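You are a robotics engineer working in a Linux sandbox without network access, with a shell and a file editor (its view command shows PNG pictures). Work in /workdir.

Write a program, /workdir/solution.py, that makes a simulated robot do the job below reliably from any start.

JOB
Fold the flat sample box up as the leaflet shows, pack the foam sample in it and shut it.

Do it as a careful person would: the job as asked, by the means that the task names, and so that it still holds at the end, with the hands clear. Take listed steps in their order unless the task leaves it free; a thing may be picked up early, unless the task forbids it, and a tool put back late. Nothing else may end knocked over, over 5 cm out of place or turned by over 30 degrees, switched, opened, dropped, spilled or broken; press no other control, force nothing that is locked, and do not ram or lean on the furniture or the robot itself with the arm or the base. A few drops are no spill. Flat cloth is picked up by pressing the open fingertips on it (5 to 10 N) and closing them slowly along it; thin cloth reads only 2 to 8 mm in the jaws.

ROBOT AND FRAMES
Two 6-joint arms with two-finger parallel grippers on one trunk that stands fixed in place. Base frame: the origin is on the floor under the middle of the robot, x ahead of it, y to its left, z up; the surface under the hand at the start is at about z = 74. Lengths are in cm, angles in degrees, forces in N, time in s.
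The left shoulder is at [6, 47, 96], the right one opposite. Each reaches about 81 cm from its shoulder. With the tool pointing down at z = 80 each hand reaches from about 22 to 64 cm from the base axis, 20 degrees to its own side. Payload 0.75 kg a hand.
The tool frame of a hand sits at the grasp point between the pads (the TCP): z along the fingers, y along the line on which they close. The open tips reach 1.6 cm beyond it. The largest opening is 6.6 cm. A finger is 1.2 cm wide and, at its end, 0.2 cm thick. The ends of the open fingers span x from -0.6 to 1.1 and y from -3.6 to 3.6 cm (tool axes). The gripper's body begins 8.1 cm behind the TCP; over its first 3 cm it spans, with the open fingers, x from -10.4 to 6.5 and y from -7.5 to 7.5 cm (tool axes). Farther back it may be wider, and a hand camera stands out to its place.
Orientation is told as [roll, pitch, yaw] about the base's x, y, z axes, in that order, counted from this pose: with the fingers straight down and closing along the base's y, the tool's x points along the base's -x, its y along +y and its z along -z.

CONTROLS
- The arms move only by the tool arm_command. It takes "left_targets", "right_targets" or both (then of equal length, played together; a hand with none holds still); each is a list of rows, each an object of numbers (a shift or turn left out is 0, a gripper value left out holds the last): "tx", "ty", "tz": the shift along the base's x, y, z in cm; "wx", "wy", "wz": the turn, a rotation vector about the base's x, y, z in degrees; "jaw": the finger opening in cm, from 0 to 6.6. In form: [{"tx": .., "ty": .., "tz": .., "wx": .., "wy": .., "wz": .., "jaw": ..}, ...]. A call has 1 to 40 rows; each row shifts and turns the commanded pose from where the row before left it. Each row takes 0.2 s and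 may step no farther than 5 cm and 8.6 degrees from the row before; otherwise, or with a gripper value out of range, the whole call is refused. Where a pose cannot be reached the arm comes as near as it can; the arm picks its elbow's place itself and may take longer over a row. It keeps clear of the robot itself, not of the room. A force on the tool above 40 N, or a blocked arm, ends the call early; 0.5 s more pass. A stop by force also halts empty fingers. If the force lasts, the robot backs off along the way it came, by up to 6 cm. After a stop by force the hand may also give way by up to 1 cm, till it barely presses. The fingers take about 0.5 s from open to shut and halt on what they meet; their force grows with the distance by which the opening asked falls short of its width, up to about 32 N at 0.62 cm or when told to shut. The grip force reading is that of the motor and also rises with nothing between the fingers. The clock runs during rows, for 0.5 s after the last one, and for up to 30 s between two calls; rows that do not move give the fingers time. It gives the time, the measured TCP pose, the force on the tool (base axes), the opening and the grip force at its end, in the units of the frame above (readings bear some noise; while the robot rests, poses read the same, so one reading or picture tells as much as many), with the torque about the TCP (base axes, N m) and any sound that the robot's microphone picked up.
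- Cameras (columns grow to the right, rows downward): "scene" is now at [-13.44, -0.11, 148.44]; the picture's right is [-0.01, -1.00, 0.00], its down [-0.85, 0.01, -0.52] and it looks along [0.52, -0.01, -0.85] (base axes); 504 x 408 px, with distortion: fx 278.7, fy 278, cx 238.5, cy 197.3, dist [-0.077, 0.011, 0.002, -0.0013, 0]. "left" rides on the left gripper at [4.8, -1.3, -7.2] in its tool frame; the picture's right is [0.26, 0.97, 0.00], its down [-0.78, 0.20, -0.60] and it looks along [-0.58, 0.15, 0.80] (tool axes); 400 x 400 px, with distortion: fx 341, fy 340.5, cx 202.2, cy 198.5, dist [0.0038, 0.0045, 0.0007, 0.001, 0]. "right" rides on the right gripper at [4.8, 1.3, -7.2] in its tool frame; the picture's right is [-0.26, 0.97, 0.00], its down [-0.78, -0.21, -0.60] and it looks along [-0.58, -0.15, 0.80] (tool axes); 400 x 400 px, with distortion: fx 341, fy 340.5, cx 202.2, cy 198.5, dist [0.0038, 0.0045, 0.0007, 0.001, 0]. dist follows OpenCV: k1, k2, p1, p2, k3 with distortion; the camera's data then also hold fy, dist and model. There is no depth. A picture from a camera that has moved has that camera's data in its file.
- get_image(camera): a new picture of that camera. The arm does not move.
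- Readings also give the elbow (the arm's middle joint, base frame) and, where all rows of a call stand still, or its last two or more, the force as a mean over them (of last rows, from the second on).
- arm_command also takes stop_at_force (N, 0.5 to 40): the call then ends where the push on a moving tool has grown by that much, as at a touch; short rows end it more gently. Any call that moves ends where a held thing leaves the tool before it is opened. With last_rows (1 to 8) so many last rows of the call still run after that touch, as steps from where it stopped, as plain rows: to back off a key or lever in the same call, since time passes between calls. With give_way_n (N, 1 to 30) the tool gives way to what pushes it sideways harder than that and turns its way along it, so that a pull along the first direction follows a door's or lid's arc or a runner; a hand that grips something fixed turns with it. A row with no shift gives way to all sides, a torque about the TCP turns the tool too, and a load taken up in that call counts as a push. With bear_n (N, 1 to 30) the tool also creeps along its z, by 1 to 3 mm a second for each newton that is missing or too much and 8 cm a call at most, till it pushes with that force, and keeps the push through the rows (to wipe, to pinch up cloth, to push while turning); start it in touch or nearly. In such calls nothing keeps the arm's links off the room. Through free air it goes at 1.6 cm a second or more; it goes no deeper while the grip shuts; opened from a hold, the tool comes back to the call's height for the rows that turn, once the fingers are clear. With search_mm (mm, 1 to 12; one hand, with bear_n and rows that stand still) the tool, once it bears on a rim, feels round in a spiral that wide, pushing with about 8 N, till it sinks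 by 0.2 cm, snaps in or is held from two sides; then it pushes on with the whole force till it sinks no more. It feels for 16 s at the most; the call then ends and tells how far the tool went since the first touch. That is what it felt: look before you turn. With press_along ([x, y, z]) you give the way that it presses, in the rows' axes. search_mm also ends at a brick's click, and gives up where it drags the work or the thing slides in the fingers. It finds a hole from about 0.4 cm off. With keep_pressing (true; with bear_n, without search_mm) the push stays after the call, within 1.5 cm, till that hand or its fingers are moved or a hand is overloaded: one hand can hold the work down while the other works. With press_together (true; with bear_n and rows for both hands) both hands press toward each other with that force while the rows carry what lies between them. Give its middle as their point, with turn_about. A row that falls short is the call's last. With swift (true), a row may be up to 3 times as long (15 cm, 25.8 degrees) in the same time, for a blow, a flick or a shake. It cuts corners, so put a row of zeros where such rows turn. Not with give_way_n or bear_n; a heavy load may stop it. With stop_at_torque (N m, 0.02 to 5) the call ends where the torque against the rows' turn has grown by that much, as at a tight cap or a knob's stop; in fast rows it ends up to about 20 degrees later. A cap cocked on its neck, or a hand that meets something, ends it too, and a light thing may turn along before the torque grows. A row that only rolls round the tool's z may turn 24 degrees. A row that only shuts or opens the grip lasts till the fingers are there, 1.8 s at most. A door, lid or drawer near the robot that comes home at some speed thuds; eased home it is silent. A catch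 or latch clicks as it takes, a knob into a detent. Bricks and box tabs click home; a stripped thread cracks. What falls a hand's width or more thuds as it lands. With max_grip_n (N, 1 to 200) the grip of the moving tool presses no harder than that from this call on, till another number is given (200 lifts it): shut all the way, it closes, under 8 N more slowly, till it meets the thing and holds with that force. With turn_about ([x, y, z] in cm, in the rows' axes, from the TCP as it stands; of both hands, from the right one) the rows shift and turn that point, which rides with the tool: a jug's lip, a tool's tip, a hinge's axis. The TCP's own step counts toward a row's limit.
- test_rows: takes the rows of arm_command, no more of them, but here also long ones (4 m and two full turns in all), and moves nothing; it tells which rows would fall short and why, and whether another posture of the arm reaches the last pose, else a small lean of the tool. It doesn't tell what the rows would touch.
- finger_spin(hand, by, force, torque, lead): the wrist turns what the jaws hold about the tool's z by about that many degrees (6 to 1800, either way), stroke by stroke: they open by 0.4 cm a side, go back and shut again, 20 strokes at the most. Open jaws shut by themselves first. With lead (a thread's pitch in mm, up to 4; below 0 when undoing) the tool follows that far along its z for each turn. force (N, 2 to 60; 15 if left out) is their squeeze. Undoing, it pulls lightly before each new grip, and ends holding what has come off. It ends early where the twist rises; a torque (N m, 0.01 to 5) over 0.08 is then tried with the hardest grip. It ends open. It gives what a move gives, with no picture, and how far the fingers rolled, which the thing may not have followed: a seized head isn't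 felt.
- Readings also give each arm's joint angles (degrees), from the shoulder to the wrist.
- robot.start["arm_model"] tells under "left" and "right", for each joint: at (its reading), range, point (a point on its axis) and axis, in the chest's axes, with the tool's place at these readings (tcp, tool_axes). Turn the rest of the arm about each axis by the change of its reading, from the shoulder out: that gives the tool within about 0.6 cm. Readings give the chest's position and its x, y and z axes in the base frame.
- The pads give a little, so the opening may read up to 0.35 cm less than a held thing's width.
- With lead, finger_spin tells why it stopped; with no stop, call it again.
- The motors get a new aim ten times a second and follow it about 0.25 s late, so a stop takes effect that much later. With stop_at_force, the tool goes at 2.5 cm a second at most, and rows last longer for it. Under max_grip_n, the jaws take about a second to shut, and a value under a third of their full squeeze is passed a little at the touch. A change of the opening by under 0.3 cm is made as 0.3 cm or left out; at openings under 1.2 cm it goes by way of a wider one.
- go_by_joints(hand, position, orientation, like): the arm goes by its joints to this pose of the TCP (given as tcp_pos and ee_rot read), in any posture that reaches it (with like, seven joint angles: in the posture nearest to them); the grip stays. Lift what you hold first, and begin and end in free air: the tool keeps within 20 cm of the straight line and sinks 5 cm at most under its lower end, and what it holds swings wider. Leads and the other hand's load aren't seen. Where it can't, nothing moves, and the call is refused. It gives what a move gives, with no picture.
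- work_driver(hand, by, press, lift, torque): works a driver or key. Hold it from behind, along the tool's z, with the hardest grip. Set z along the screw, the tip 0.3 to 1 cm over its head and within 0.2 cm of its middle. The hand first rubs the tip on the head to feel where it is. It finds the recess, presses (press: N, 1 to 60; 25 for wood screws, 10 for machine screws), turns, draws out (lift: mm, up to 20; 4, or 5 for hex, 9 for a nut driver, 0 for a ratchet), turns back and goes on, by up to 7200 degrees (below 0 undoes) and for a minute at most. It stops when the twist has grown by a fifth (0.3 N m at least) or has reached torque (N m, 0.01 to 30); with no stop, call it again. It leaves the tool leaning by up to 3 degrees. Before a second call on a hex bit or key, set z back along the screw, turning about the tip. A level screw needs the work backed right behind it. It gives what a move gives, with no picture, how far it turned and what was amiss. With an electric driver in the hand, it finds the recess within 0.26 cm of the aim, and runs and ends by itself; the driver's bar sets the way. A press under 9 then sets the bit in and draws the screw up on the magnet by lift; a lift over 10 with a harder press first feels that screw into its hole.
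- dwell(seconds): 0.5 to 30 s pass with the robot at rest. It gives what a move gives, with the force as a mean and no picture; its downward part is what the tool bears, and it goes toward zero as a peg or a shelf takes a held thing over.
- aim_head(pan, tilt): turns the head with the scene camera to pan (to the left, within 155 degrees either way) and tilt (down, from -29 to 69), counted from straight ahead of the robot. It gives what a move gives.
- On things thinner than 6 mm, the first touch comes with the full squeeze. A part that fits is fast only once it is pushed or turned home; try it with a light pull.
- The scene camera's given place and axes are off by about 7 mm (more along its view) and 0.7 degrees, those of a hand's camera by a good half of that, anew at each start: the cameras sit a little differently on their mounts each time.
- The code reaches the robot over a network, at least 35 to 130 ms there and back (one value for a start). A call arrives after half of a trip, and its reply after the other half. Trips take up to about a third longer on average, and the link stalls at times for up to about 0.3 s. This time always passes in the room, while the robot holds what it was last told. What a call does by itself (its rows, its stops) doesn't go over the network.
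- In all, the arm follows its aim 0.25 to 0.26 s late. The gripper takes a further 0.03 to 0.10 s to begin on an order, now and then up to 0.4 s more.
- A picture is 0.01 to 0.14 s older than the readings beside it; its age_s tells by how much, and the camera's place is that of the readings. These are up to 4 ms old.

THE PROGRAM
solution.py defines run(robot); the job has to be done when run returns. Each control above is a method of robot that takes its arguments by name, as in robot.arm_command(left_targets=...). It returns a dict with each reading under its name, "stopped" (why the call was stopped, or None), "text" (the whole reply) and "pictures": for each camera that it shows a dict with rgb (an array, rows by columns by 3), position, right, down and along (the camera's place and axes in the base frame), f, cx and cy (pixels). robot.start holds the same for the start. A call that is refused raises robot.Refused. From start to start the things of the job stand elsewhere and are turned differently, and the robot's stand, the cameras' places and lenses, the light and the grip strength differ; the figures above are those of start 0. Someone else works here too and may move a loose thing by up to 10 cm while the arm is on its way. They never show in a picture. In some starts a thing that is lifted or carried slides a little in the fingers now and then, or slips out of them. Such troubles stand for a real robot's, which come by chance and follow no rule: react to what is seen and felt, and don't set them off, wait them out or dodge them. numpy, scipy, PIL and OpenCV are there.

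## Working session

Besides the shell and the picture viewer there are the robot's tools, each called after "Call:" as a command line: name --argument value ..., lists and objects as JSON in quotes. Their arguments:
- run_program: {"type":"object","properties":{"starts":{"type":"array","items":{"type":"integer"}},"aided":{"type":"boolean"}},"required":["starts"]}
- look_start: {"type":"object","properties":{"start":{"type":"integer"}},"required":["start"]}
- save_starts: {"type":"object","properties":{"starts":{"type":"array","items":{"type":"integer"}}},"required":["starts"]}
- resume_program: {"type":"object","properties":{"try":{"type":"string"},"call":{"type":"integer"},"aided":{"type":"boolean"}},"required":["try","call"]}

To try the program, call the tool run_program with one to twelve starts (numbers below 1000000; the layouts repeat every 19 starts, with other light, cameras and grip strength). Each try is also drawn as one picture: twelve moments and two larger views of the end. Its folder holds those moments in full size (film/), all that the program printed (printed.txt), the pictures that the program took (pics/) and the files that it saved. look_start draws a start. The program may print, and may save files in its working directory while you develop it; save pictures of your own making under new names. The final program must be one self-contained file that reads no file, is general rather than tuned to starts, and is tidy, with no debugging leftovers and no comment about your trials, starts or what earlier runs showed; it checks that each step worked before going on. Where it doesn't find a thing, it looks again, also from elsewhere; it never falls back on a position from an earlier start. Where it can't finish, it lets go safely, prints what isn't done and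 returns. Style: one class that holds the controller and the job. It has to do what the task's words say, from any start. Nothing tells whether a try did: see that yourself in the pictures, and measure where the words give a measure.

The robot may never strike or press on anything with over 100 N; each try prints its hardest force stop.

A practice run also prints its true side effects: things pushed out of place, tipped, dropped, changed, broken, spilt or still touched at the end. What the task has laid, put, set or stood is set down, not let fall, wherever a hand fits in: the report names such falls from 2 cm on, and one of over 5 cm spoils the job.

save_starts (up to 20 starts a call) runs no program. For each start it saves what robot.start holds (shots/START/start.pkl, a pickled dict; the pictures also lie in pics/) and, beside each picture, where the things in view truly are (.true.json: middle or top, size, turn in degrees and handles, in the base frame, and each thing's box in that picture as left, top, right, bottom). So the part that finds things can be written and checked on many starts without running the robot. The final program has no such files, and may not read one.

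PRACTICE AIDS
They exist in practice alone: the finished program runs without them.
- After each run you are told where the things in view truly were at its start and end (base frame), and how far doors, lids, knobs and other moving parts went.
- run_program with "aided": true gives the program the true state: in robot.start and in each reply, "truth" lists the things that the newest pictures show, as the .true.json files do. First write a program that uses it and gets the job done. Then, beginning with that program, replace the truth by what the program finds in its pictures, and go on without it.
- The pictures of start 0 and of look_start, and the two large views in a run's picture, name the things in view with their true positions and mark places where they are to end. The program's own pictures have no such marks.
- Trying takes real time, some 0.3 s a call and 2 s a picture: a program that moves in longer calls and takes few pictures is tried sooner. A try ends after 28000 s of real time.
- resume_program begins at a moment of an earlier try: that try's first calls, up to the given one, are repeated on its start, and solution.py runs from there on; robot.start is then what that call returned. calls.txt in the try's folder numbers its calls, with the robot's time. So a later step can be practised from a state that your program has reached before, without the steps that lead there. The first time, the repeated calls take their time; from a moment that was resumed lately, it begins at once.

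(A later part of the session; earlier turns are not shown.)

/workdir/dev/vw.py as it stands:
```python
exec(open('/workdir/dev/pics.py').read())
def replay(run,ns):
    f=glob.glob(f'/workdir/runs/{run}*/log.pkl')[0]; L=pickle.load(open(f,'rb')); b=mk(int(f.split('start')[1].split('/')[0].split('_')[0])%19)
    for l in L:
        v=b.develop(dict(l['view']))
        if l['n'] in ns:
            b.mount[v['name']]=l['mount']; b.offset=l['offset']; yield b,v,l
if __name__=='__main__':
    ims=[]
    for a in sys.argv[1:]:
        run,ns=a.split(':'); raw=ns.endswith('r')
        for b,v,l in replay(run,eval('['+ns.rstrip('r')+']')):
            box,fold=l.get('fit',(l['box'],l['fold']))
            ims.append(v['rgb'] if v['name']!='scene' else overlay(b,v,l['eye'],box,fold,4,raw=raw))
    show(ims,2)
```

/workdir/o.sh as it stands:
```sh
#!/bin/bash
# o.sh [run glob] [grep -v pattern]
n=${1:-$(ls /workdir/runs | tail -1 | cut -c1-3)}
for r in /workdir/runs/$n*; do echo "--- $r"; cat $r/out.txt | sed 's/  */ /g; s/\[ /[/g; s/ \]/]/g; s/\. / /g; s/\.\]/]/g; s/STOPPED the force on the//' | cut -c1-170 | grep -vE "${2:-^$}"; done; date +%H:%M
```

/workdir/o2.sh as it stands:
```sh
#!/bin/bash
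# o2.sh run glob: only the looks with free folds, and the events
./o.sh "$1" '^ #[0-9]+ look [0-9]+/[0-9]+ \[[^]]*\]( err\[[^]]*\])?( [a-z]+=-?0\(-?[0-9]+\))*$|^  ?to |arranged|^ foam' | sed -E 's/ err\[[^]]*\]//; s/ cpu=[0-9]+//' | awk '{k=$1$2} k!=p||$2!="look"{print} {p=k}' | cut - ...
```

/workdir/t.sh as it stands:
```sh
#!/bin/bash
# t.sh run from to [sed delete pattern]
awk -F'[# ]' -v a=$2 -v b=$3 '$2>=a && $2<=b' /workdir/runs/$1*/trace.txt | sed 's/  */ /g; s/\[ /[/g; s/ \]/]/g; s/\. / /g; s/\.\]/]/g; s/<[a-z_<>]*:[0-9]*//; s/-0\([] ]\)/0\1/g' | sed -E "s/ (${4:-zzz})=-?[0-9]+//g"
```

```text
truly, parts that move: flat sample box back wall turns from 90 (shut) to 0 (open) degrees: -0 at the start, -7.7 to 90 on the way, 90 at the end; flat sample box left side turns from 90 (shut) to 0 (open) degrees: 0 at the start, -0.1 to 145.9 on the way, 89.5 at the end; flat sample box right side turns from 90 (shut) to 0 (open) degrees: 0 at the start, 0 to 153.8 on the way, 90.1 at the end; flat sample box right back ear turns from 90 (shut) to 0 (open) degrees: 0 at the start, -44.2 to 156 on the way, 89.5 at the end; flat sample box left front ear turns from 90 (shut) to 0 (open) degrees: -0 at the start, -11.1 to 153.4 on the way, 89.6 at the end; flat sample box front wall turns from 90 (shut) to 0 (open) degrees: -0 at the start, -0.1 to 90.5 on the way, 89.7 at the end; flat sample box lid turns from 90 (shut) to 0 (open) degrees: 0 at the start, -5.7 to 94.3 on the way, 94.2 at the end; flat sample box right lid wing turns from 90 (shut) to 0 (open) degrees: 0 at the start, -1.9 to 152.2 on the way, 89.2 at the end
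The box is folded, packed and shut.

start 69: the program ran to its end; ended at 1224 s after 533 calls; force stops 0; side effects: none; picture: runs/086_start69/film.png
truly, at the start (base frame, cm): flat sample box middle [29.6, 12.5, 74.1], turned -10.0 degrees; foam sample middle [33.2, -11.8, 75.8], turned -87.0 degrees; flat sample box inside top [29.6, 12.6, 74.2], turned -10.0 degrees; flat sample box inner wall middle [26.6, -4.4, 74.1], turned to -0.0 degrees (shut 90.0, open 0.0); flat sample box right front ear middle [39.5, -1.1, 74.1], turned to -0.0 degrees (shut 90.0, open 0.0); flat sample box wall top middle [27.1, -1.7, 74.1], turned to -0.0 degrees (shut 90.0, open 0.0); flat sample box front wall middle [27.6, 1.1, 74.1], turned to -0.0 degrees (shut 90.0, open 0.0); flat sample box back wall middle [31.6, 23.9, 74.1], turned to -0.0 degrees (shut 90.0, open 0.0); flat sample box right side middle [41.6, 10.4, 74.1], turned to 0.0 degrees (shut 90.0, open 0.0); flat sample box right back ear middle [43.6, 21.7, 74.1], turned to 0.0 degrees (shut 90.0, open 0.0); flat sample box lid middle [33.6, 34.9, 74.1], turned to 0.0 degrees (shut 90.0, open 0.0); leaflet for the sample box middle [60.9, 13.1, 87.3], turned -88.0 degrees; flat sample box right lid wing middle [44.8, 33.3, 74.1], turned to 0.0 degrees (shut 90.0, open 0.0); flat sample box left lid wing middle [22.5, 37.3, 74.1], turned to 0.0 degrees (shut 90.0, open 0.0); flat sample box lid flap middle [35.5, 45.6, 74.1], turned to 0.0 degrees (shut 90.0, open 0.0)
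truly, at the end (base frame, cm): flat sample box middle [36.2, -1.0, 74.1], turned 4.0 degrees; foam sample middle [36.4, -0.7, 75.9], turned -176.0 degrees; flat sample box inside top [36.2, -0.9, 74.2], turned 4.0 degrees; flat sample box wall top middle [36.7, -9.7, 79.3], turned to 90.6 degrees (shut 90.0, open 0.0); flat sample box left front ear middle [30.0, -10.1, 76.7], turned to 89.6 degrees (shut 90.0, open 0.0); flat sample box front wall middle [36.7, -10.0, 76.7], turned to 89.5 degrees (shut 90.0, open 0.0); flat sample box inner wall middle [36.7, -9.4, 76.7], turned to 88.6 degrees (shut 90.0, open 0.0); flat sample box back wall middle [35.6, 8.0, 76.7], turned to 88.0 degrees (shut 90.0, open 0.0); yellow t-shirt middle [25.9, -73.9, 77.5], its own corners (two of the hem, then the upper outer ends) [[17.9, -73.4, 74.2], [25.6, -71.5, 74.1], [27.7, -83.9, 74.1], [19.9, -66.7, 74.3]], the middle of its top edge [35.2, -79.1, 74.2], 18% lying open; flat sample box right front ear middle [43.4, -9.3, 76.7], turned to 89.6 degrees (shut 90.0, open 0.0); flat sample box right back ear middle [42.4, 8.2, 76.7], turned to 89.8 degrees (shut 90.0, open 0.0)
truly, parts that move: flat sample box inner wall turns from 90 (shut) to 0 (open) degrees: -0 at the start, -0.1 to 106.8 on the way, 88.6 at the end; flat sample box right front ear turns from 90 (shut) to 0 (open) degrees: -0 at the start, -17.5 to 155.7 on the way, 89.6 at the end; flat sample box wall top turns from 90 (shut) to 0 (open) degrees: -0 at the start, -0.1 to 102.2 on the way, 90.6 at the end; flat sample box front wall turns from 90 (shut) to 0 (open) degrees: -0 at the start, -0.1 to 90.6 on the way, 89.5 at the end; flat sample box back wall turns from 90 (shut) to 0 (open) degrees: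 -0 at the start, -7.4 to 90.7 on the way, 88 at the end; flat sample box right side turns from 90 (shut) to 0 (open) degrees: 0 at the start, 0 to 145.7 on the way, 89.5 at the end; flat sample box right back ear turns from 90 (shut) to 0 (open) degrees: 0 at the start, -17.4 to 156.3 on the way, 89.8 at the end; flat sample box lid turns from 90 (shut) to 0 (open) degrees: 0 at the start, -5.3 to 94 on the way, 94 at the end
While folding the front wall: the inner wall did not go down.
The box is folded, packed and shut.

start 60: the program ran to its end; ended at 1487 s after 627 calls; force stops 0; side effects: none; picture: runs/086_start60/film.png
truly, at the start (base frame, cm): flat sample box middle [32.1, 6.4, 74.1], turned 14.0 degrees; foam sample middle [33.4, -19.2, 75.7], turned -160.0 degrees; flat sample box inside top [32.1, 6.5, 74.2], turned 14.0 degrees; flat sample box right back ear middle [41.2, 20.4, 74.1], turned to 0.0 degrees (shut 90.0, open 0.0); flat sample box back wall middle [29.4, 17.6, 74.1], turned to -0.0 degrees (shut 90.0, open 0.0); flat sample box inner wall middle [36.1, -10.3, 74.1], turned to -0.0 degrees (shut 90.0, open 0.0); flat sample box right lid wing middle [37.6, 31.5, 74.1], turned to 0.0 degrees (shut 90.0, open 0.0); flat sample box right side middle [44.0, 9.2, 74.1], turned to 0.0 degrees (shut 90.0, open 0.0); flat sample box wall top middle [35.5, -7.6, 74.1], turned to -0.0 degrees (shut 90.0, open 0.0); flat sample box lid middle [26.7, 28.5, 74.1], turned to 0.0 degrees (shut 90.0, open 0.0); flat sample box front wall middle [34.8, -4.9, 74.1], turned to -0.0 degrees (shut 90.0, open 0.0); leaflet for the sample box middle [59.8, 8.3, 87.3], turned -92.0 degrees; flat sample box left front ear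 middle [23.0, -7.8, 74.1], turned to -0.0 degrees (shut 90.0, open 0.0); flat sample box right front ear middle [46.7, -2.1, 74.1], turned to -0.0 degrees (shut 90.0, open 0.0); flat sample box left side middle [20.2, 3.5, 74.1], turned to 0.0 degrees (shut 90.0, open 0.0); flat sample box lid flap middle [24.2, 39.0, 74.1], turned to 0.0 degrees (shut 90.0, open 0.0)
truly, at the end (base frame, cm): flat sample box middle [37.2, -1.0, 74.1], turned 2.0 degrees; flat sample box wall top middle [37.6, -9.8, 79.3], turned to 90.5 degrees (shut 90.0, open 0.0); flat sample box inner wall middle [37.6, -9.5, 76.7], turned to 88.7 degrees (shut 90.0, open 0.0); flat sample box lid flap middle [37.6, -9.1, 76.5], turned to 86.1 degrees (shut 90.0, open 0.0); flat sample box back wall middle [36.8, 8.0, 76.7], turned to 88.0 degrees (shut 90.0, open 0.0); flat sample box right back ear middle [43.7, 8.0, 76.7], turned to 89.8 degrees (shut 90.0, open 0.0)
truly, parts that move: flat sample box right back ear turns from 90 (shut) to 0 (open) degrees: 0 at the start, -14.4 to 157.2 on the way, 89.8 at the end; flat sample box back wall turns from 90 (shut) to 0 (open) degrees: -0 at the start, -7.5 to 90.5 on the way, 88 at the end; flat sample box inner wall turns from 90 (shut) to 0 (open) degrees: -0 at the start, -0.1 to 107.5 on the way, 88.7 at the end; flat sample box right lid wing turns from 90 (shut) to 0 (open) degrees: 0 at the start, -0.9 to 153.2 on the way, 89.6 at the end; flat sample box right side turns from 90 (shut) to 0 (open) degrees: 0 at the start, 0 to 144.8 on the way, 89.5 at the end; flat sample box wall top turns from 90 (shut) to 0 (open) degrees: -0 at the start, -0.1 to 102.3 on the way, 90.5 at the end; flat sample box lid turns from 90 (shut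) to 0 (open) degrees: 0 at the start, -5.2 to 93.8 on the way, 93.8 at the end; flat sample box front wall turns from 90 (shut) to 0 (open) degrees: -0 at the start, -0 to 90.5 on the way, 89.5 at the end
While raising the sides: there is no room to work.
While raising the sides: there is no room to work.
While raising the sides: there is no room to work.
The box is folded, packed and shut.
```

```bash
cd /workdir; for r in runs/086*; do echo $r $(tail -1 $r/out.txt | cut -c1-150) clicks $(grep -c 'heard.*click' $r/out.txt) $(grep -o 'heard.*' $r/out.txt | grep -v click | sort | uniq -c); done; grep -B6 -A3 "LET GO" runs/086_start{43,40,56,58,69}/out.txt | cut -c10-170
```

```text
runs/086_start40 #447 final [36. -1.3 2.6] front=90 top=93 inner=87 back=88 ffe=90 fbe=90 clicks 1
runs/086_start42 #409 final top=89 inner=90 back=88 flap=86 clicks 1
runs/086_start43 #547 final [34.6 -0.5 -7. ] front=90 top=92 inner=87 back=88 ffe=90 fbe=90 nfe=90 nbe=90 clicks 1
runs/086_start46 #527 final top=91 lid=94 fbe=90 clicks 1
runs/086_start49 #389 final top=91 inner=88 back=88 flap=86 fbe=90 clicks 1
runs/086_start52 #425 final top=90 inner=89 back=88 fbe=90 nbe=90 clicks 1
runs/086_start53 #444 final top=92 inner=88 back=88 fbe=90 clicks 1
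runs/086_start55 #391 final top=90 inner=90 lid=94 flap=86 clicks 1
runs/086_start56 #390 final top=90 inner=89 back=88 fbe=90 clicks 1
runs/086_start58 #410 final [37. 1.6 5.5] front=90 top=90 inner=89 back=88 flap=86 fbe=90 clicks 1
runs/086_start60 #627 final top=90 inner=89 back=88 flap=86 fbe=90 clicks 1
runs/086_start69 #533 final [36.1 -0.9 3.5] front=90 top=91 inner=89 back=88 ffe=90 fbe=90 nfe=90 clicks 1
start43/out.txt- #495 look 176/35 [ 38.2 -15.6   2. ] err[-0.6  0.5 -3.1] back=102(44) lid=76(34)
start43/out.txt- #495 look 194/54 [ 38.9 -15.9   6.3] err[-0.   0.3  1.2] back=93(44) lid=94(34)
start43/out.txt- #495 look 85/75 [ 37.9 -10.7  12.8] err[-1.   5.5  7.7] back=90(44) lid=86(34)
start43/out.txt- #495 look 116/90 [ 38.5 -11.7   6.1] err[-0.4  4.5  1. ] back=99(44) lid=86(34)
start43/out.txt- #503 look 214/34 [ 38.8 -17.1   2.3] err[ 0.1  0.2 -0. ] back=90 lid=87(33) flap=64(34)
start43/out.txt- #503 look 441/9 [ 38.5 -16.9   2. ] err[-0.1  0.4 -0.3] back=46 lid=30(33) flap=36(34)
start43/out.txt:  LET GO <run_path>.Stuck: the lid does not stay shut
start43/out.txt-== shut_lid2 call 503 t=1209 cpu=119
start43/out.txt- #504 look 438/6 [ 38.5 -17.    2. ] err[-0.1  0.3 -0.3] back=45 lid=31(33) flap=36(34)
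start43/out.txt- drag to [36.2  2.2 -8. ]

start40/out.txt- arranged front 6s
start40/out.txt- #256 look 287/16 [37.7 -4.8 13.5] err[-0.5 -0.2 -0.5]
start40/out.txt- #260 look 290/10 [37.4 -5.  13.2] err[-0.6 -0.2 -0.9]
start40/out.txt- #270 look 292/11 [37.2 -5.4 13. ] err[-0.6 -0.2 -0.6] front=48(45) inner=-6(1)
start40/out.txt- #281 look 231/18 [37.3 -5.3 13.8] err[-0.4 -0.2 -0.4] top=90(73) inner=90(107) fs=80(89)
start40/out.txt- #289 heard click, click
start40/out.txt:  LET GO <run_path>.Stuck: a move ended early: out of reach
start40/out.txt-== fold_front2 call 294 t=691 cpu=74
start40/out.txt- #295 look 137/4 [37.3 -5.4 14.1] err[-0.5 -0.2 -0.6] front=94(90) inner=71(87) fs=80(89)
start40/out.txt- #298 look 338/7 [37.3 -5.5 13.7] err[-0.6 -0.2 -0.8] front=81(90) inner=65(87)

start56/out.txt- #71 look 142/23 [36.9  7.6  1.8] err[ 0.2 -0.2 -0. ] fs=15(16)
start56/out.txt- #71 look 142/23 [36.9  7.6  1.8] err[ 0.2 -0.2 -0.1] fs=16(16)
start56/out.txt- #71 look 142/23 [36.9  7.6  1.8] err[ 0.2 -0.2 -0.1] fs=16(16)
start56/out.txt- #71 look 142/23 [36.9  7.6  1.8] err[ 0.2 -0.2 -0.1] fs=16(16)
start56/out.txt- #79 look 266/4 [36.7  7.6  1.5] fs=80 ffe=-0 fbe=2(-1)
start56/out.txt- carry foam [ 50.1 -20.6 -81.4]
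start56/out.txt:  LET GO <run_path>.Stuck: the foam is not where it was
start56/out.txt-== raise_sides2 call 88 t=207 cpu=29
start56/out.txt- #89 look 266/4 [36.7  7.6  1.5] fs=80 ffe=-0 fbe=2(-1)
start56/out.txt- drag to [41.2  2.5 13. ]

start58/out.txt-  foam [ 58.9 -26.1  89.6] true [ 58.6 -27.2 -90. ]
start58/out.txt-== pack_foam call 331 t=807 cpu=69
start58/out.txt- #332 look 526/3 [37.   2.9  6.1] err[0.1 0.6 0.4] back=16(15) lid=21(22) flap=87(67)
start58/out.txt-  foam [ 58.9 -26.1  89.6] true [ 58.6 -27.2 -90. ]
start58/out.txt- arranged 20 0s
start58/out.txt- carry foam [ 58.9 -26.1  89.6]
start58/out.txt:  LET GO <run_path>.Stuck: the foam is not where it was
start58/out.txt-== pack_foam2 call 341 t=827 cpu=70
start58/out.txt- #342 look 525/1 [37.   2.9  6.1] err[0.1 0.6 0.4] back=17(15) lid=21(22) flap=87(67)
start58/out.txt-  foam [ 56.5 -16.6  90.8] true [ 56.3 -17.6 -89. ]

start69/out.txt- #298 look 318/14 [37.9  8.8 10.3] err[ 0.7  0.1 -0.5] nw=3(14)
start69/out.txt- #308 look 395/2 [37.6 -3.8  2.5] front=4(0) inner=-2(-0) nw=3(14)
start69/out.txt- arranged front 4s
start69/out.txt- #310 look 265/10 [37.6 -3.9  2.8] err[ 0.6  0.2 -0.4] nw=3(14)
start69/out.txt- #315 look 280/21 [37.  -4.   2.3] err[ 0.6  0.2 -0.2] ns=81(89) nw=3(14)
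start69/out.txt- #328 look 305/17 [36.4 -4.1  2.4] err[0.6 0.2 0.1] front=46(44) inner=-5(1) ns=81(89) nw=3(14)
start69/out.txt:  LET GO <run_path>.Stuck: the inner wall did not go down
start69/out.txt-== fold_front2 call 345 t=785 cpu=77
start69/out.txt- #346 look 374/3 [36.4 -4.3  2.6] err[ 0.6  0.2 -0.6] front=54(52) top=0(55) inner=100(49) nw=3(14)
start69/out.txt- drag to [38.1  2.5  3. ]
```

```bash
cd /workdir && ./o2.sh 086_start60 | head -70 | cut -c1-150
```

```text
--- /workdir/runs/086_start60
== get_ready call 0 t=0
 sightings [7, 7] cost 23 [1.3 0.3 -0.2 -3.2 0.4 -1.1] [0.6 0.4 -0.3 -2 1.5 -1.1] table [43 11 -1] leaflet [50 8.5 -3]
== raise_sides call 40 t=102
 carry foam [32.9 -19.1 20.3]
 drag to [29.4 2.5 13.3]
 #84 look 127/10 [29.9 3.5 14.1] fs=6(5)
 #91 look 125/14 [29.7 3.5 15] fs=18(18)
 #99 look 258/6 [29.6 3.4 14.7] fs=82(85) ffe=-0 fbe=2(-0)
 drag to [31.9 9 0]
 #110 look 285/6 [32.3 9.3 -0.1] fs=82(85) ffe=1 fbe=3(-0)
 drag to [31.9 9 0]
 #122 look 284/6 [32.2 8.9 -0.3] fs=83(85) ffe=0 fbe=3(-0)
 drag to [31.9 9 0]
 #131 look 284/6 [32.1 9 -0.1] fs=82(85) ffe=1 fbe=3(-0)
 drag to [31.9 9 0]
 #141 look 283/7 [32.2 8.8 -0.2] fs=81(85) ffe=1 fbe=3(-0)
 drag to [31.9 9 0]
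 #153 look 285/6 [32.2 9.1 -0.3] fs=83(85) ffe=0 fbe=3(-0)
 drag to [31.9 9 0]
 #165 look 285/5 [32 9.1 0.3] fs=83(85) ffe=0 fbe=3(-0)
 LET GO <run_path>.Stuck: there is no room to work
== raise_sides2 call 165 t=389
 #166 look 286/4 [32 9.1 0.3] fs=83(85) ffe=0 fbe=3(-0)
 drag to [33.8 9 17]
 #176 look 256/8 [33.9 9.6 17.2] fs=82(85) ffe=2 fbe=3(-0)
 LET GO <run_path>.Stuck: there is no room to work
== raise_sides3 call 176 t=417
 #177 look 254/8 [33.9 9.6 17.2] fs=82(85) ffe=2 fbe=3(-0)
 drag to [31.9 -9 0]
 #189 look 285/8 [32.5 -9 0.1] fs=82(85) ffe=0(-0) fbe=2
 drag to [31.9 -9 0]
 #201 look 285/6 [32.1 -9.2 -0.4] fs=82(85) ffe=1(-0) fbe=3
 LET GO <run_path>.Stuck: there is no room to work
== raise_sides4 call 201 t=477
 #202 look 285/7 [32.1 -9.2 -0.4] fs=82(85) ffe=1(-0) fbe=3
 carry foam [52.9 -26.2 89.6]
 #222 look 285/7 [32.1 -9.2 -0.4] fs=82(85) ffe=1(-0) fbe=3
 drag to [40 -12.8 15]
 #234 look 276/6 [34.9 -10.3 15.1] fs=82(85) ffe=1(-0) fbe=2
 drag to [40 -12.8 15]
 #247 look 286/15 [37 -11.2 15.6] fs=82(84) ffe=2(-0) fbe=2
 #271 look 294/20 [37.6 -10.8 15.1] fs=81(85) ffe=-0(-0) fbe=2 ns=17(17) nw=11(10)
 drag to [40.1 -20.8 45.1]
 #281 look 334/17 [40.3 -19.5 12.4] fs=80(84) ffe=1(-0) fbe=2 ns=17(17) nw=11
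 drag to [39.1 -19.5 44.4]
 #291 look 302/8 [39.8 -19.4 31.4] fs=82(85) ffe=0(-0) fbe=2 ns=18(17) nw=11
 #309 look 358/5 [40 -19.5 31.7] fs=82(85) ffe=1(-0) fbe=2 ns=87(87) nfe=-3(-6) nbe=-4(-6) nw=10
== fold_ears call 309 t=720
 #310 look 357/5 [40 -19.5 31.7] ffe=0(-0) fbe=2 nfe=-3(-6) nbe=-4(-6)
 drag to [33.1 1.5 4]
 #320 look 379/16 [35.8 -6.8 4.1] ffe=2(-0) fbe=3 nfe=-3(-6) nbe=-4
 #342 look 395/17 [35.8 -7 3.6] ffe=2(-0) fbe=3 nfe=89(88) nbe=-4
 #362 look 393/17 [35.8 -6.9 3.4] ffe=2(-0) fbe=3 nfe=90(88) nbe=87
 drag to [33.1 1.5 4]
 #374 look 430/5 [33.5 0.7 3] ffe=1(-0) fbe=4(0) nfe=89(88) nbe=93(88)
 #393 look 423/3 [33.4 0.6 3] ffe=1(-0) fbe=88(89) nfe=89(88) nbe=93(88)
 drag to [31.9 2.5 -4]
 #405 look 392/4 [32 2.5 -4.5] ffe=1(-0) fbe=88(89) nfe=89 nbe=91(88)
 #424 look 383/5 [32 2.5 -4.4] ffe=86 fbe=88(89) nfe=89 nbe=91(88)
== fold_front call 424 t=1004
 #425 look 382/4 [32 2.5 -4.5] front=5(0) inner=-7(-0)
 drag to [35 8.8 -3]
 #437 look 399/3 [35 8.5 -3.8] front=4 inner=-6(-0)
 #455 look 294/2 [34.8 8.4 -3.9] front=47(44) inner=-4(1)
 #466 look 199/10 [34.9 8.5 -3] top=90(73) inner=90(108)
 #471 heard click, click
 #476 look 397/3 [34.9 8.4 -3] front=87 inner=90
== prepare_lid call 476 t=1115
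 #477 look 408/1 [34.8 8.2 -2.7] back=4(-0) lid=-3(0) fw=-1(0) nw=10(10)
```

```bash
cd /workdir && sed -n '/== shut_lid call/,$p' runs/086_start43/out.txt | cut -c1-160; ./t.sh 086_start43 480 504 'fs|ns|ffe|fbe|nfe|nbe|front|top|inner' | cut -c1-200
```

```text
== shut_lid call 470 t=1113 cpu=104
 #471 look 573/8 [36.3  2.7  5.9] err[ 0.1  0.1 -0.5] back=3(10) lid=32(21) flap=60(67)
 arranged shut 0s
 #473 look 565/9 [36.3  2.7  6. ] err[ 0.1  0.1 -0.4] lid=32(21)
 #483 look 77/182 [33.8  5.3 37.1] err[-3.1  9.5 29.5] back=113(35) lid=61(39) flap=60
 #483 look 135/140 [ 36.1  -6.1 -10.9] err[ -0.8  -1.8 -18.5] back=32(35) lid=4(39) flap=19
 #483 look 334/54 [36.9 -4.1  7.2] err[-0.   0.1 -0.4] back=38(35) lid=36(39) flap=71
 #483 look 129/120 [ 35.4   0.9 -43.2] err[ -1.4   5.1 -50.8] back=90(35) lid=58(39) flap=63
 #483 look 183/73 [37.  -4.1  8.3] err[0.1 0.2 0.7] back=95(35) lid=92(39) flap=99
 #485 look 163/47 [39.  -7.7 -1.1] err[ 0.4 -0.2 -2. ] back=88(91) lid=59(32) flap=72(18) fbe=87(117) nbe=94(117)
 #485 look 92/89 [37.1 -5.9 19.9] err[-1.4  1.7 19. ] back=79(91) lid=60(32) flap=22(18) fbe=87(117) nbe=94(117)
 #485 look 65/127 [37.1 -4.3 14.3] err[-1.4  3.3 13.4] back=81(91) lid=66(32) flap=44(18) fbe=87(117) nbe=94(117)
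 #485 look 164/47 [38.9 -7.8 -1.3] err[ 0.4 -0.2 -2.2] back=87(91) lid=60(32) flap=72(18) fbe=87(117) nbe=94(117)
 #485 look 191/64 [38.9 -7.5  0.2] err[ 0.4  0.  -0.8] back=90(91) lid=38(32) flap=65(18) fbe=87(117) nbe=94(117)
 #495 look 102/42 [ 37.9 -11.3  10.9] err[-0.9  4.8  5.8] back=82(44) lid=93(34)
 #495 look 176/35 [ 38.2 -15.6   2. ] err[-0.6  0.5 -3.1] back=102(44) lid=76(34)
 #495 look 194/54 [ 38.9 -15.9   6.3] err[-0.   0.3  1.2] back=93(44) lid=94(34)
 #495 look 85/75 [ 37.9 -10.7  12.8] err[-1.   5.5  7.7] back=90(44) lid=86(34)
 #495 look 116/90 [ 38.5 -11.7   6.1] err[-0.4  4.5  1. ] back=99(44) lid=86(34)
 #503 look 214/34 [ 38.8 -17.1   2.3] err[ 0.1  0.2 -0. ] back=90 lid=87(33) flap=64(34)
 #503 look 441/9 [ 38.5 -16.9   2. ] err[-0.1  0.4 -0.3] back=46 lid=30(33) flap=36(34)
  LET GO <run_path>.Stuck: the lid does not stay shut
== shut_lid2 call 503 t=1209 cpu=119
 #504 look 438/6 [ 38.5 -17.    2. ] err[-0.1  0.3 -0.3] back=45 lid=31(33) flap=36(34)
 drag to [36.2  2.2 -8. ]
 #506 look 414/15 [ 38.5 -17.    2. ] err[-0.1  0.3 -0.3]
 #517 look 381/11 [36.   2.3 -8.3] err[ 0.  -0.1 -0.6] back=43(43) lid=33(33)
 arranged shut 4s
 #520 look 363/20 [36.   2.3 -8.3] err[-0.  -0.1 -0.5]
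 #528 look 378/9 [36.2  2.  -7.9] err[ 0.2 -0.1  0.2] back=83(86) lid=40(36) flap=35
 #530 look 178/44 [35.9 -0.2 -7. ] err[ 0.3 -0.3 -0.8] back=86(90) lid=71(65) flap=23(34)
 #530 look 110/92 [ 36.7  -3.7 -31. ] err[  1.2  -3.8 -24.8] back=75(90) lid=72(65) flap=19(34)
 #530 look 98/116 [40.1 -8.   2.5] err[ 4.5 -8.1  8.8] back=38(90) lid=30(65) flap=44(34)
 #530 look 184/47 [ 35.5  -0.8 -10.4] err[-0.1 -0.9 -4.1] back=83(90) lid=72(65) flap=62(34)
 #530 look 172/83 [35.9 -0.3 -6.9] err[ 0.3 -0.4 -0.7] back=84(90) lid=73(65) flap=93(34)
 #540 look 211/9 [35.  -0.6 -7.1] err[ 0.3 -0.2 -0.3] back=83(87) lid=91(86)
 #547 look 348/0 [34.8 -0.5 -7. ] err[ 0.2 -0.   0. ] back=84(88) lid=100 flap=71
end 547 1318.5 cpu=131
#547 final [34.6 -0.5 -7. ] front=90 top=92 inner=87 back=88 ffe=90 fbe=90 nfe=90 nbe=90
#480 travel:452 l:[-0.2 31.8 11.3] miss[0.2 -0.1 0.4] j2.99 [36.2 2.5 6.4] lid=21 flap=67 fw=91 nw=92
#481 put_wings_in:1854 l:[0.4 12 3.5] miss[-0.3 -0.6 -0.3] j2.99 [36.3 2.1 6] back=49 lid=35 fw=91 nw=92
#482 put_wings_in:1854 l:[-0.4 9.2 3.5] miss[0.4 0.4 0.6] j2.99 [36.9 -4.2 7.6] back=35 lid=39 fw=91 nw=92
#484 put_wings_in:1857 l:[1.6 4.4 7.6] miss[-1.4 -1.9 1] j2.96 [38.5 -7.5 0.9] tilt 3 back=91 lid=32 fw=91 nw=92
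#486 put_wings_in:1863 r:[0.1 -16 9.8] miss[-0.1 -0.2 -0.2] j6.6 [38.5 -13.1 7.6] back=56 lid=38 flap=34 fw=91 nw=92
#487 travel:452 r:[0 -7.6 18.3] miss[-0.2 0.4 0.5] j5.7 [38.5 -13.2 7.4] back=56 lid=38 flap=34 fw=91 nw=92
#488 travel:452 r:[0.2 -6.2 15.3] miss[-0.2 0 0] j5.7 [38.5 -13.2 7.4] back=56 lid=38 flap=34 fw=91 nw=92
#489 tuck_flap:1868 r:[-0.2 -6.6 10.7] miss[0.2 0 0.2] j5.7 [38.5 -13.3 7.4] back=56 lid=38 flap=34 fw=91 nw=92
#490 tuck_flap:1869 l:[-0.3 8.1 4.5] miss[0.3 1.1 -0.4] j2.99 [38.9 -16.1 5.1] back=44 lid=34 flap=34 fw=91 nw=92
#491 tuck_flap:1870 r:[0.1 -5.4 9.7] miss[-0.1 -0.1 0.1] j3.5 [38.9 -16.1 5.1] back=44 lid=34 flap=34 fw=91 nw=92
#492 tuck_flap:1871 r:[-0.1 -6.1 7.3] miss[0.1 0 -0.1] j3.5 [38.9 -16.1 5.1] back=44 lid=34 flap=34 fw=91 nw=92
#493 tuck_flap:1872 r:[0 -6.8 6.6] miss[0 0 0] j3.5 [38.9 -16.1 5.1] back=44 lid=34 flap=34 fw=91 nw=92
#494 tuck_flap:1873 r:[0.3 -8.5 6.5] miss[-0.3 0.1 -0.2] j6.6 [38.9 -16.1 5.1] back=44 lid=34 flap=34 fw=91 nw=92
#496 tuck_flap:1878 l:[0 14.2 4.1] miss[0 0 0] j2.99 [38.9 -16.1 5.1] back=44 lid=34 fw=91 nw=92
#497 shut_lid:1838 r:[-0.3 -8.4 3.6] miss[0.3 0 0.2] j6.6 [38.7 -17.3 2.3] back=43 lid=33 fw=91 nw=92
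#499 lift_off:1177 r:[-0.2 -8.4 10.9] miss[0.2 0 -0.1] j6.6 [38.7 -17.3 2.3] back=43 lid=33 fw=91 nw=92
#500 travel:452 l:[-4.9 54.2 28.4] miss[-0.2 0 -0.5] j2.99 [38.7 -17.3 2.3] back=43 lid=33 fw=91 nw=92
#501 travel:452 l:[-5.5 55.9 28.3] miss[-0.1 0 0.1] j2.99 [38.7 -17.3 2.3] back=43 lid=33 fw=91 nw=92
#502 travel:452 r:[-8.3 -24.1 28.7] miss[0 0 -0.3] j6.6 [38.7 -17.3 2.3] lid=33 flap=34 nw=92
```

```bash
cd /workdir && ./t.sh 086_start40 286 296 'fs|ns|ffe|fbe|nfe|nbe' | cut -c1-200; grep -n "short by" runs/086_start40/texts.txt | cut -c1-400; ./t.sh 086_start69 328 346 'fs|ns|ffe|fbe|nfe|nbe' | cut -c1-200
```

```text
#286 settle:367 l:[-9.3 -8.8 7.1] miss[0 0.2 -0.6] j3.48 [37.8 -5.1 14.2] front=90 top=73 inner=107 nw=12
#287 latch:1702 l:[-9.3 -8.6 5.3] miss[0 -0.1 0.1] j3.47 [37.8 -5.1 14.1] front=90 top=74 inner=106 nw=12
#288 latch:1702 l:[-9.2 -8.7 5.2] miss[-0.1 0.1 0.2] j3.46 [37.8 -5.1 14.4] tilt 2 front=90 top=77 inner=104 back=-3 lid=-1 nw=12
#289 latch:1705 r:[3.9 -9.1 0.6] miss[0.2 0.3 0.5] j1.55 [37.8 -5.1 14.5] tilt 3 front=90 top=93 inner=87 back=-3 lid=-2 nw=12
#290 lift_off:1177 l:[-9.3 -8.7 7.1] miss[0.1 0 5.3] j3.48 [37.8 -5.2 14.7] front=90 top=93 inner=87 nw=12
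#291 let_go:1892 l:[-9.3 -8.7 7.2] miss[-0.9 2.3 6.9] j3.48 [37.8 -5.2 14.7] front=90 top=93 inner=87 nw=12
#292 let_go:1892 l:[-9.3 -8.7 7.3] miss[-0.5 1.2 7.1] j3.48 [37.8 -5.2 14.7] front=90 top=93 inner=87 nw=12
#293 let_go:1892 r:[3.8 -9.1 7.7] miss[0.2 0.1 0.4] j1.55 [37.8 -5.2 14.7] front=90 top=93 inner=87 nw=12
#294 travel:452 r:[-14.7 -32 28.7] miss[0 -0.1 -0.3] j1.55 [37.8 -5.2 14.7] front=90 top=93 inner=87 nw=12
#296 travel:452 l:[7.4 41.2 30.5] miss[-0.2 0.3 -1.9] j3.48 [37.8 -5.3 14.6] front=90 top=93 inner=87 nw=12
4809:left hand out of reach, approached as far as the arm can: row 3 (row 3: the arm would meet the other arm; short by 0.4 cm and 0.0 degrees)
4831:left hand out of reach, approached as far as the arm can: row 2 (row 2: the arm would meet the other arm; short by 2.6 cm and 1.0 degrees)
4853:left hand out of reach, approached as far as the arm can: row 2 (row 2: the arm would meet the other arm; short by 2.5 cm and 1.0 degrees)
#329 tuck_inner_wall:1677 r:[4.3 -23.4 2.5] miss[0.2 0.2 0.2] j4.0 [35.8 -4.3 2.3] front=44 top=1 inner=1 nw=14
#330 tuck_inner_wall:1678 r:[4.7 -7.3 5.6] miss[-0.2 -0.1 -0.4] j5.7 [35.8 -4.3 2.5] front=90 top=51 inner=13 nw=14
#331 tuck_inner_wall:1678 r:[4.5 -7.5 4.6] miss[0 0.1 0.2] j5.42 [35.8 -4.3 2.5] front=88 top=74 inner=12 nw=14
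#332 tuck_inner_wall:1682 r:[4.5 -7.4 4.1] miss[0 0.1 0] j5.12 [35.8 -4.3 2.5] front=90 top=86 inner=12 nw=14
#333 tuck_inner_wall:1682 r:[4.6 -7.5 3.7] miss[-0.1 0 -0.1] j4.53 [35.8 -4.3 2.5] front=90 top=100 inner=14 nw=14
#334 tuck_inner_wall:1682 r:[4.5 -7.6 2.8] miss[0 0 -0.2] j4.03 [35.7 -4.4 2.3] front=90 top=102 inner=26 nw=14
#335 tuck_inner_wall:1682 r:[4.4 -7.8 2] miss[0.1 -0.2 -0.2] j3.19 [35.7 -4.4 2.3] front=90 top=102 inner=40 nw=14
#336 tuck_inner_wall:1683 r:[4.6 -8.4 1.9] miss[-0.1 -0.4 -0.8] j1.36 [35.7 -4.2 3.6] front=89 top=90 inner=76 nw=14
#342 let_go:1892 l:[-9.4 3.4 9.5] miss[0.1 0.1 0.2] j6.57 [35.7 -4.2 3.6] front=89 top=86 inner=83 nw=14
#343 travel:452 l:[-4.1 44.2 28.7] miss[0.3 0.1 -0.3] j6.57 [35.7 -4.2 3.6] front=89 top=84 inner=85
#344 let_go:1892 r:[4.4 -8.8 9.2] miss[0.1 0.3 0.2] j6.54 [35.8 -4.5 3.1] front=52 top=55 inner=49
#345 travel:452 r:[-7.2 -35.4 29] miss[0 -0.3 -0.6] j6.54 [35.8 -4.5 3.1] front=52 top=55 inner=49 nw=14
```

```bash
cd /workdir && ./t.sh 086_start43 471 482 'fs|ns|ffe|nfe|top|inner' | cut -c1-200; for s in 40 42 49 52 53 55 56 58 46 69 60; do grep -E "hold:|put_wings" runs/086_start$s/trace.txt | tail -7 | sed -E 's/ (fs|ns|ffe|fbe|nfe|nbe|top|inner|front|fw|nw|flap)=[-0-9]+//g' | sed -n '3,6p' | cut -c1-150; echo; done
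```

```text
#472 travel:452 r:[-0.2 -8.4 9.1] miss[0.2 0.2 0.5] j6.6 [36.2 2.6 6.4] front=90 back=10 lid=21 flap=67 fbe=88 nbe=88 nw=92
#474 hold:1158 r:[0.3 -8.2 6.7] miss[-0.3 0 -0.1] j6.6 [36.2 2.6 6.4] front=90 back=10 lid=21 flap=67 fbe=88 nbe=88 nw=92
#475 settle:367 r:[-0.1 -8.3 6.4] miss[0.1 0.1 0.2] j6.6 [36.2 2.6 6.4] front=90 back=10 lid=21 flap=67 fbe=88 nbe=88 nw=92
#476 settle:367 r:[-0.1 -8.2 6.8] miss[0.1 0 -0.2] j6.6 [36.2 2.6 6.4] front=90 back=10 lid=21 flap=67 fbe=88 nbe=88 nw=92
#477 settle:367 r:[0 -8.2 6.6] miss[0 0 0.1] j6.6 [36.2 2.6 6.4] front=90 back=10 lid=21 flap=67 fbe=88 nbe=88 nw=92
#478 hold:1161 r:[0.1 -8.1 5.7] miss[-0.1 -0.1 -0.1] j6.6 [36.2 2.6 6] front=90 back=10 lid=21 flap=67 fbe=88 nbe=88 nw=92
#479 hold:1163 r:[0.1 -8.1 5.7] miss[-0.1 -0.1 -0.1] j6.6 [36.2 2.6 6.4] front=90 back=10 lid=21 flap=67 fbe=88 nbe=88 nw=92
#480 travel:452 l:[-0.2 31.8 11.3] miss[0.2 -0.1 0.4] j2.99 [36.2 2.5 6.4] front=90 lid=21 flap=67 fbe=88 fw=91 nbe=88 nw=92
#481 put_wings_in:1854 l:[0.4 12 3.5] miss[-0.3 -0.6 -0.3] j2.99 [36.3 2.1 6] front=91 back=49 lid=35 fbe=87 fw=91 nbe=88 nw=92
#482 put_wings_in:1854 l:[-0.4 9.2 3.5] miss[0.4 0.4 0.6] j2.99 [36.9 -4.2 7.6] front=90 back=35 lid=39 fbe=87 fw=91 nbe=88 nw=92
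#424 hold:1163<put_wings_in:1852 r:[ 0.  -8.   5.7] miss[-0.  -0.2 -0.1] j6.57 [35.9  1.5  4. ] lid=25
#426 put_wings_in:1854<shut_lid:1833 l:[ 0.1 13.5  6.3] miss[-0.1 -0.2  0.2] j2.98 [35.9  1.4  4.2] back=36 lid=52
#427 put_wings_in:1854<shut_lid:1833 l:[0.2 9.4 4.8] miss[-0.2  0.1 -0.7] j2.98 [36.   1.   3.9] back=83 lid=37
#429 put_wings_in:1857<shut_lid:1833 l:[0.2 3.2 8. ] miss[-0.2 -0.6  0.5] j2.95 [36.   0.9  3.6] back=91 lid=64

#386 hold:1163<put_wings_in:1852 r:[ 0.2 -8.1  5.7] miss[-0.2 -0.2 -0.1] j6.58 [37.1 -0.3  7.8] back=12 lid=21
#388 put_wings_in:1854<shut_lid:1833 l:[ 0.3 10.4  4.5] miss[-0.3  0.1 -0.8] j2.98 [37.1 -0.3  8. ] back=75 lid=37
#389 put_wings_in:1854<shut_lid:1833 l:[-0.3  9.9  3.1] miss[ 0.3 -0.3  1. ] j2.98 [37.1 -0.3  8. ] back=77 lid=40
#391 put_wings_in:1857<shut_lid:1833 l:[0.3 2.7 9. ] miss[-0.3 -0.  -0.4] j2.98 [37.1 -0.3  8. ] back=90 lid=58

#366 hold:1163<put_wings_in:1852 r:[ 0.1 -8.1  5.7] miss[-0.1 -0.1 -0.1] j6.6 [37.6  2.7  3.6] back=14 lid=19
#368 put_wings_in:1854<shut_lid:1833 l:[ 0.2 10.7  4.1] miss[-0.2 -0.2 -0.3] j2.98 [37.6  2.4  3.6] tilt 1 back=67 lid=36
#369 put_wings_in:1854<shut_lid:1833 l:[-0.3  9.8  3.5] miss[ 0.3 -0.3  0.5] j2.98 [37.6  2.4  3.6] tilt 1 back=76 lid=36
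#371 put_wings_in:1857<shut_lid:1833 l:[-0.   2.4  8.8] miss[ 0.   0.3 -0.3] j2.98 [37.6  2.4  3.6] back=90 lid=61

#401 hold:1163<put_wings_in:1852 r:[ 0.2 -8.   5.7] miss[-0.2 -0.2 -0.1] j6.6 [35.6  1.6  4. ] back=7 lid=26
#403 put_wings_in:1854<shut_lid:1833 l:[ 0.2 11.7  3.3] miss[-0.2 -0.3 -0.1] j2.98 [35.7  0.9  4.1] back=49 lid=34
#404 put_wings_in:1854<shut_lid:1833 l:[-0.1  9.4  4. ] miss[0.1 0.2 0.1] j2.98 [35.7  0.9  4.1] back=80 lid=35
#406 put_wings_in:1857<shut_lid:1833 l:[0.1 2.9 8.4] miss[-0.1 -0.2  0.1] j2.98 [35.7  0.9  4.1] back=90 lid=62

#420 hold:1163<put_wings_in:1852 r:[ 0.1 -8.   5.7] miss[-0.1 -0.2 -0.1] j6.6 [36.9  1.7  4. ] back=12 lid=24
#422 put_wings_in:1854<shut_lid:1833 l:[ 0.2 10.4  4.6] miss[-0.2  0.1 -0.8] j2.99 [37.1  1.7  3.8] back=75 lid=41
#423 put_wings_in:1854<shut_lid:1833 l:[-0.2 10.   3. ] miss[ 0.2 -0.5  1.1] j2.99 [37.1  1.7  3.8] back=75 lid=41
#425 put_wings_in:1857<shut_lid:1833 l:[-0.1  2.5  8.8] miss[ 0.   0.2 -0.3] j2.99 [37.1  1.7  3.8] back=90 lid=62

#368 hold:1163<put_wings_in:1852 r:[ 0.1 -8.   5.7] miss[-0.1 -0.2 -0.1] j6.59 [33.2 -4.1  2.7] back=6 lid=28
#370 put_wings_in:1854<shut_lid:1833 l:[ 0.3 11.6  3.7] miss[-0.3 -0.1 -0.5] j3.12 [33.3 -4.7  2.7] back=55 lid=39
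#371 put_wings_in:1854<shut_lid:1833 l:[-0.3  9.6  3.5] miss[ 0.3 -0.1  0.6] j3.01 [33.3 -4.7  2.7] back=76 lid=40
#373 put_wings_in:1857<shut_lid:1833 l:[-0.1  2.5  8.8] miss[ 0.1  0.2 -0.2] j3.01 [33.3 -4.7  2.7] back=90 lid=61

#367 hold:1163<put_wings_in:1852 r:[ 0.  -8.   5.7] miss[-0.  -0.2 -0.1] j6.6 [38.5  3.6  3.6] back=11 lid=21
#369 put_wings_in:1854<shut_lid:1833 l:[ 0.4 11.9  3.9] miss[-0.4 -0.4 -0.7] j3.1 [38.6  3.6  3.6] back=58 lid=37
#370 put_wings_in:1854<shut_lid:1833 l:[-0.3  9.4  3.2] miss[0.3 0.1 0.8] j2.98 [38.6  3.6  3.3] back=86 lid=38
#372 put_wings_in:1857<shut_lid:1833 l:[-0.3  2.6  8.6] miss[ 0.3  0.1 -0.1] j2.98 [38.6  3.6  3.3] back=90 lid=62

#386 hold:1163<put_wings_in:1852 r:[-0.  -8.   5.6] miss[ 0.1 -0.1  0. ] j6.6 [36.9  2.4  5.7] back=15 lid=22
#388 put_wings_in:1854<shut_lid:1833 l:[ 0.3 10.6  4.6] miss[-0.3 -0.1 -0.8] j3.02 [37.1  2.   5.3] back=67 lid=37
#389 put_wings_in:1854<shut_lid:1833 l:[-0.1  9.9  3.1] miss[ 0.2 -0.3  1. ] j2.98 [37.1  2.   5.3] back=70 lid=39
#391 put_wings_in:1857<shut_lid:1833 l:[-0.3  2.4  8.7] miss[ 0.3  0.3 -0.2] j2.98 [37.1  2.   5.4] back=90 lid=64

#503 hold:1163<put_wings_in:1852 r:[ 0.2 -8.   5.7] miss[-0.1 -0.3 -0.1] j6.6 [36.8  6.4 11.1] back=12 lid=25
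#505 put_wings_in:1854<shut_lid:1833 l:[ 0.4 10.3  4.7] miss[-0.5  0.2 -0.9] j2.99 [36.9  6.3 11.1] back=76 lid=42
#506 put_wings_in:1854<shut_lid:1833 l:[-0.1 10.   3.1] miss[ 0.2 -0.4  1. ] j2.99 [36.9  6.3 11.1] back=75 lid=43
#508 put_wings_in:1857<shut_lid:1833 l:[-0.   2.6  8.7] miss[ 0.   0.1 -0.1] j2.99 [36.9  6.3 11.1] back=90 lid=62

#510 hold:1163<put_wings_in:1852 r:[ 0.  -8.1  5.7] miss[-0.  -0.1 -0.1] j6.6 [35.7  2.3  4.2] back=8 lid=24
#512 put_wings_in:1854<shut_lid:1833 l:[ 0.2 11.9  3.6] miss[-0.2 -0.5 -0.4] j3.07 [35.8  2.4  4.3] back=52 lid=40
#513 put_wings_in:1854<shut_lid:1833 l:[0.4 9.1 4.7] miss[-0.4  0.4 -0.6] j3.01 [36.1  1.7  4.5] back=79 lid=36
#515 put_wings_in:1857<shut_lid:1833 l:[-0.1  3.2  7.7] miss[ 0.1 -0.5  0.8] j3.01 [36.4  0.8  3.7] back=91 lid=61

#604 hold:1163<put_wings_in:1852 r:[ 0.1 -8.   5.6] miss[-0.1 -0.2  0. ] j6.6 [37.1  0.9  3.9] back=2 lid=26
#606 put_wings_in:1854<shut_lid:1833 l:[ 0.2 13.2  5. ] miss[-0.2 -0.1  0.2] j2.99 [37.1  0.9  4.2] back=41 lid=49
#607 put_wings_in:1854<shut_lid:1833 l:[-0.   9.3  4.9] miss[ 0.   0.2 -0.8] j2.99 [37.1  0.9  4. ] back=89 lid=39
#609 put_wings_in:1857<shut_lid:1833 l:[0.1 3.1 8. ] miss[-0.1 -0.5  0.6] j2.96 [37.2  0.8  3.6] back=90 lid=65
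```

```bash
cd /workdir && python3 dev/vw.py 086_start43:473 086_start43:483 086_start43:485 086_start43:495
```

```text
(no output)
```

View /tmp/a.png

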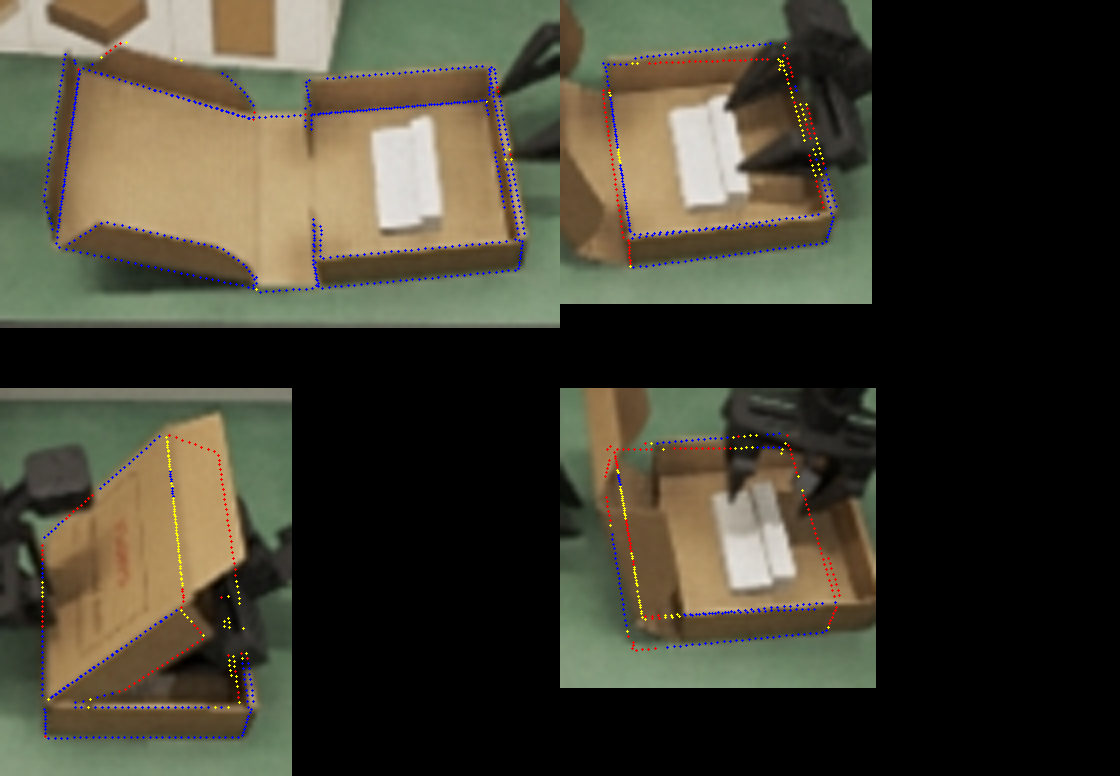

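```bash
cd /workdir && for r in runs/08[56]*; do grep -A1 "tuck_inner_wall:1[0-9]*<" $r/trace.txt | tail -2 | sed -E 's/ (fs|ns|ffe|fbe|nfe|nbe|fw|nw|flap)=[-0-9]+//g; s/<[a-z_]*:[0-9]*//; s/  +/ /g' | awk '{if(NR==1){l=$0}else{print l, "next", $1}}' | cut -c1-130; done; grep -h "latch:" runs/086*/trace.txt | grep -c " l:"; for r in runs/086*; do echo -n "$(grep 'latch:' $r/trace.txt | grep -c ' l:') "; done
```

```text
#359 tuck_inner_wall:1647 r:[ 4.4 -8.8 1.6] miss[ 0.1 -0. -0.5] j0.57 [36.7 4.5 0.2] front=90 top=74 inner=106 next #360
#279 tuck_inner_wall:1647 r:[ 4.5 -8.8 1.5] miss[ 0. -0. -0.4] j0.6 [38. -6.2 11.6] front=90 top=73 inner=107 next #280
#271 tuck_inner_wall:1647 r:[ 4.6 -8.8 1.7] miss[-0.1 0. -0.6] j0.56 [37.2 1.1 13.1] front=90 top=74 inner=107 next #272
#367 tuck_inner_wall:1647 r:[ 4.7 -8.6 1.6] miss[-0.1 -0.2 -0.5] j1.15 [36.8 -6.8 13.2] front=90 top=79 inner=91 next #369
#250 tuck_inner_wall:1647 r:[ 4.6 -8.8 1.7] miss[-0.1 0. -0.6] j0.56 [35.8 0.9 -1.1] front=90 top=74 inner=107 next #251
#258 tuck_inner_wall:1647 r:[ 4.5 -8.6 1.5] miss[-0. -0.2 -0.4] j1.14 [37.3 1.8 0.8] front=90 top=79 inner=92 next #260
#245 tuck_inner_wall:1647 r:[ 4.6 -8.6 1.6] miss[-0.1 -0.2 -0.5] j1.18 [35.6 0.6 0. ] front=90 top=80 inner=90 next #247
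#278 tuck_inner_wall:1683 r:[ 4.3 -8.6 1.5] miss[ 0.3 -0.1 -0.4] j1.09 [37.8 -5.1 13.9] front=90 top=78 inner=94 next #280
#272 tuck_inner_wall:1683 r:[ 4.5 -8.7 1.5] miss[ 0. -0.1 -0.4] j1.26 [37.3 -3.9 9. ] front=90 top=82 inner=87 next #276
#339 tuck_inner_wall:1683 r:[ 4.8 -8.7 1.8] miss[-0.3 -0.1 -0.7] j0.58 [36.1 2.4 2.3] front=90 top=73 inner=108 next #340
#320 tuck_inner_wall:1683 r:[ 4.5 -8.8 1.5] miss[-0. 0. -0.4] j0.55 [41.2 0.1 13.8] front=90 top=74 inner=106 next #321
#276 tuck_inner_wall:1683 r:[ 4.7 -8.8 1.7] miss[-0.2 -0. -0.6] j0.55 [37.6 2.6 3.2] front=90 top=73 inner=107 next #277
#278 tuck_inner_wall:1683 r:[ 4.9 -9. 1.9] miss[-0.4 0.2 -0.8] j0.52 [35.4 1.1 0.6] front=90 top=73 inner=107 next #279
#278 tuck_inner_wall:1683 r:[ 4.9 -8.7 1.8] miss[-0.4 -0.1 -0.7] j0.55 [37.8 0.5 1.2] front=90 top=73 inner=107 next #279
#248 tuck_inner_wall:1683 r:[ 4.4 -8.6 1.6] miss[ 0.1 -0.2 -0.5] j1.09 [37.9 2.1 1.5] front=89 top=79 inner=93 next #250
#268 tuck_inner_wall:1683 r:[ 4.7 -8.6 1.9] miss[-0.2 -0.2 -0.8] j1.21 [38.2 3.2 3.4] front=89 top=83 inner=86 next #272
#259 tuck_inner_wall:1683 r:[ 4.6 -8.8 1.7] miss[-0.1 0. -0.6] j0.56 [37.2 2.1 3.9] front=90 top=73 inner=107 next #260
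#463 tuck_inner_wall:1683 r:[ 4.6 -8.6 1.5] miss[-0.2 -0.2 -0.4] j1.01 [35.2 8.4 -3.4] front=90 top=76 inner=97 next #465
#373 tuck_inner_wall:1683 r:[ 4.6 -8.7 1.9] miss[-0.1 -0.1 -0.8] j0.56 [36.9 2.4 3.6] front=90 top=74 inner=107 next #374
66
7 7 7 7 4 4 7 5 4 4 4 6 
```

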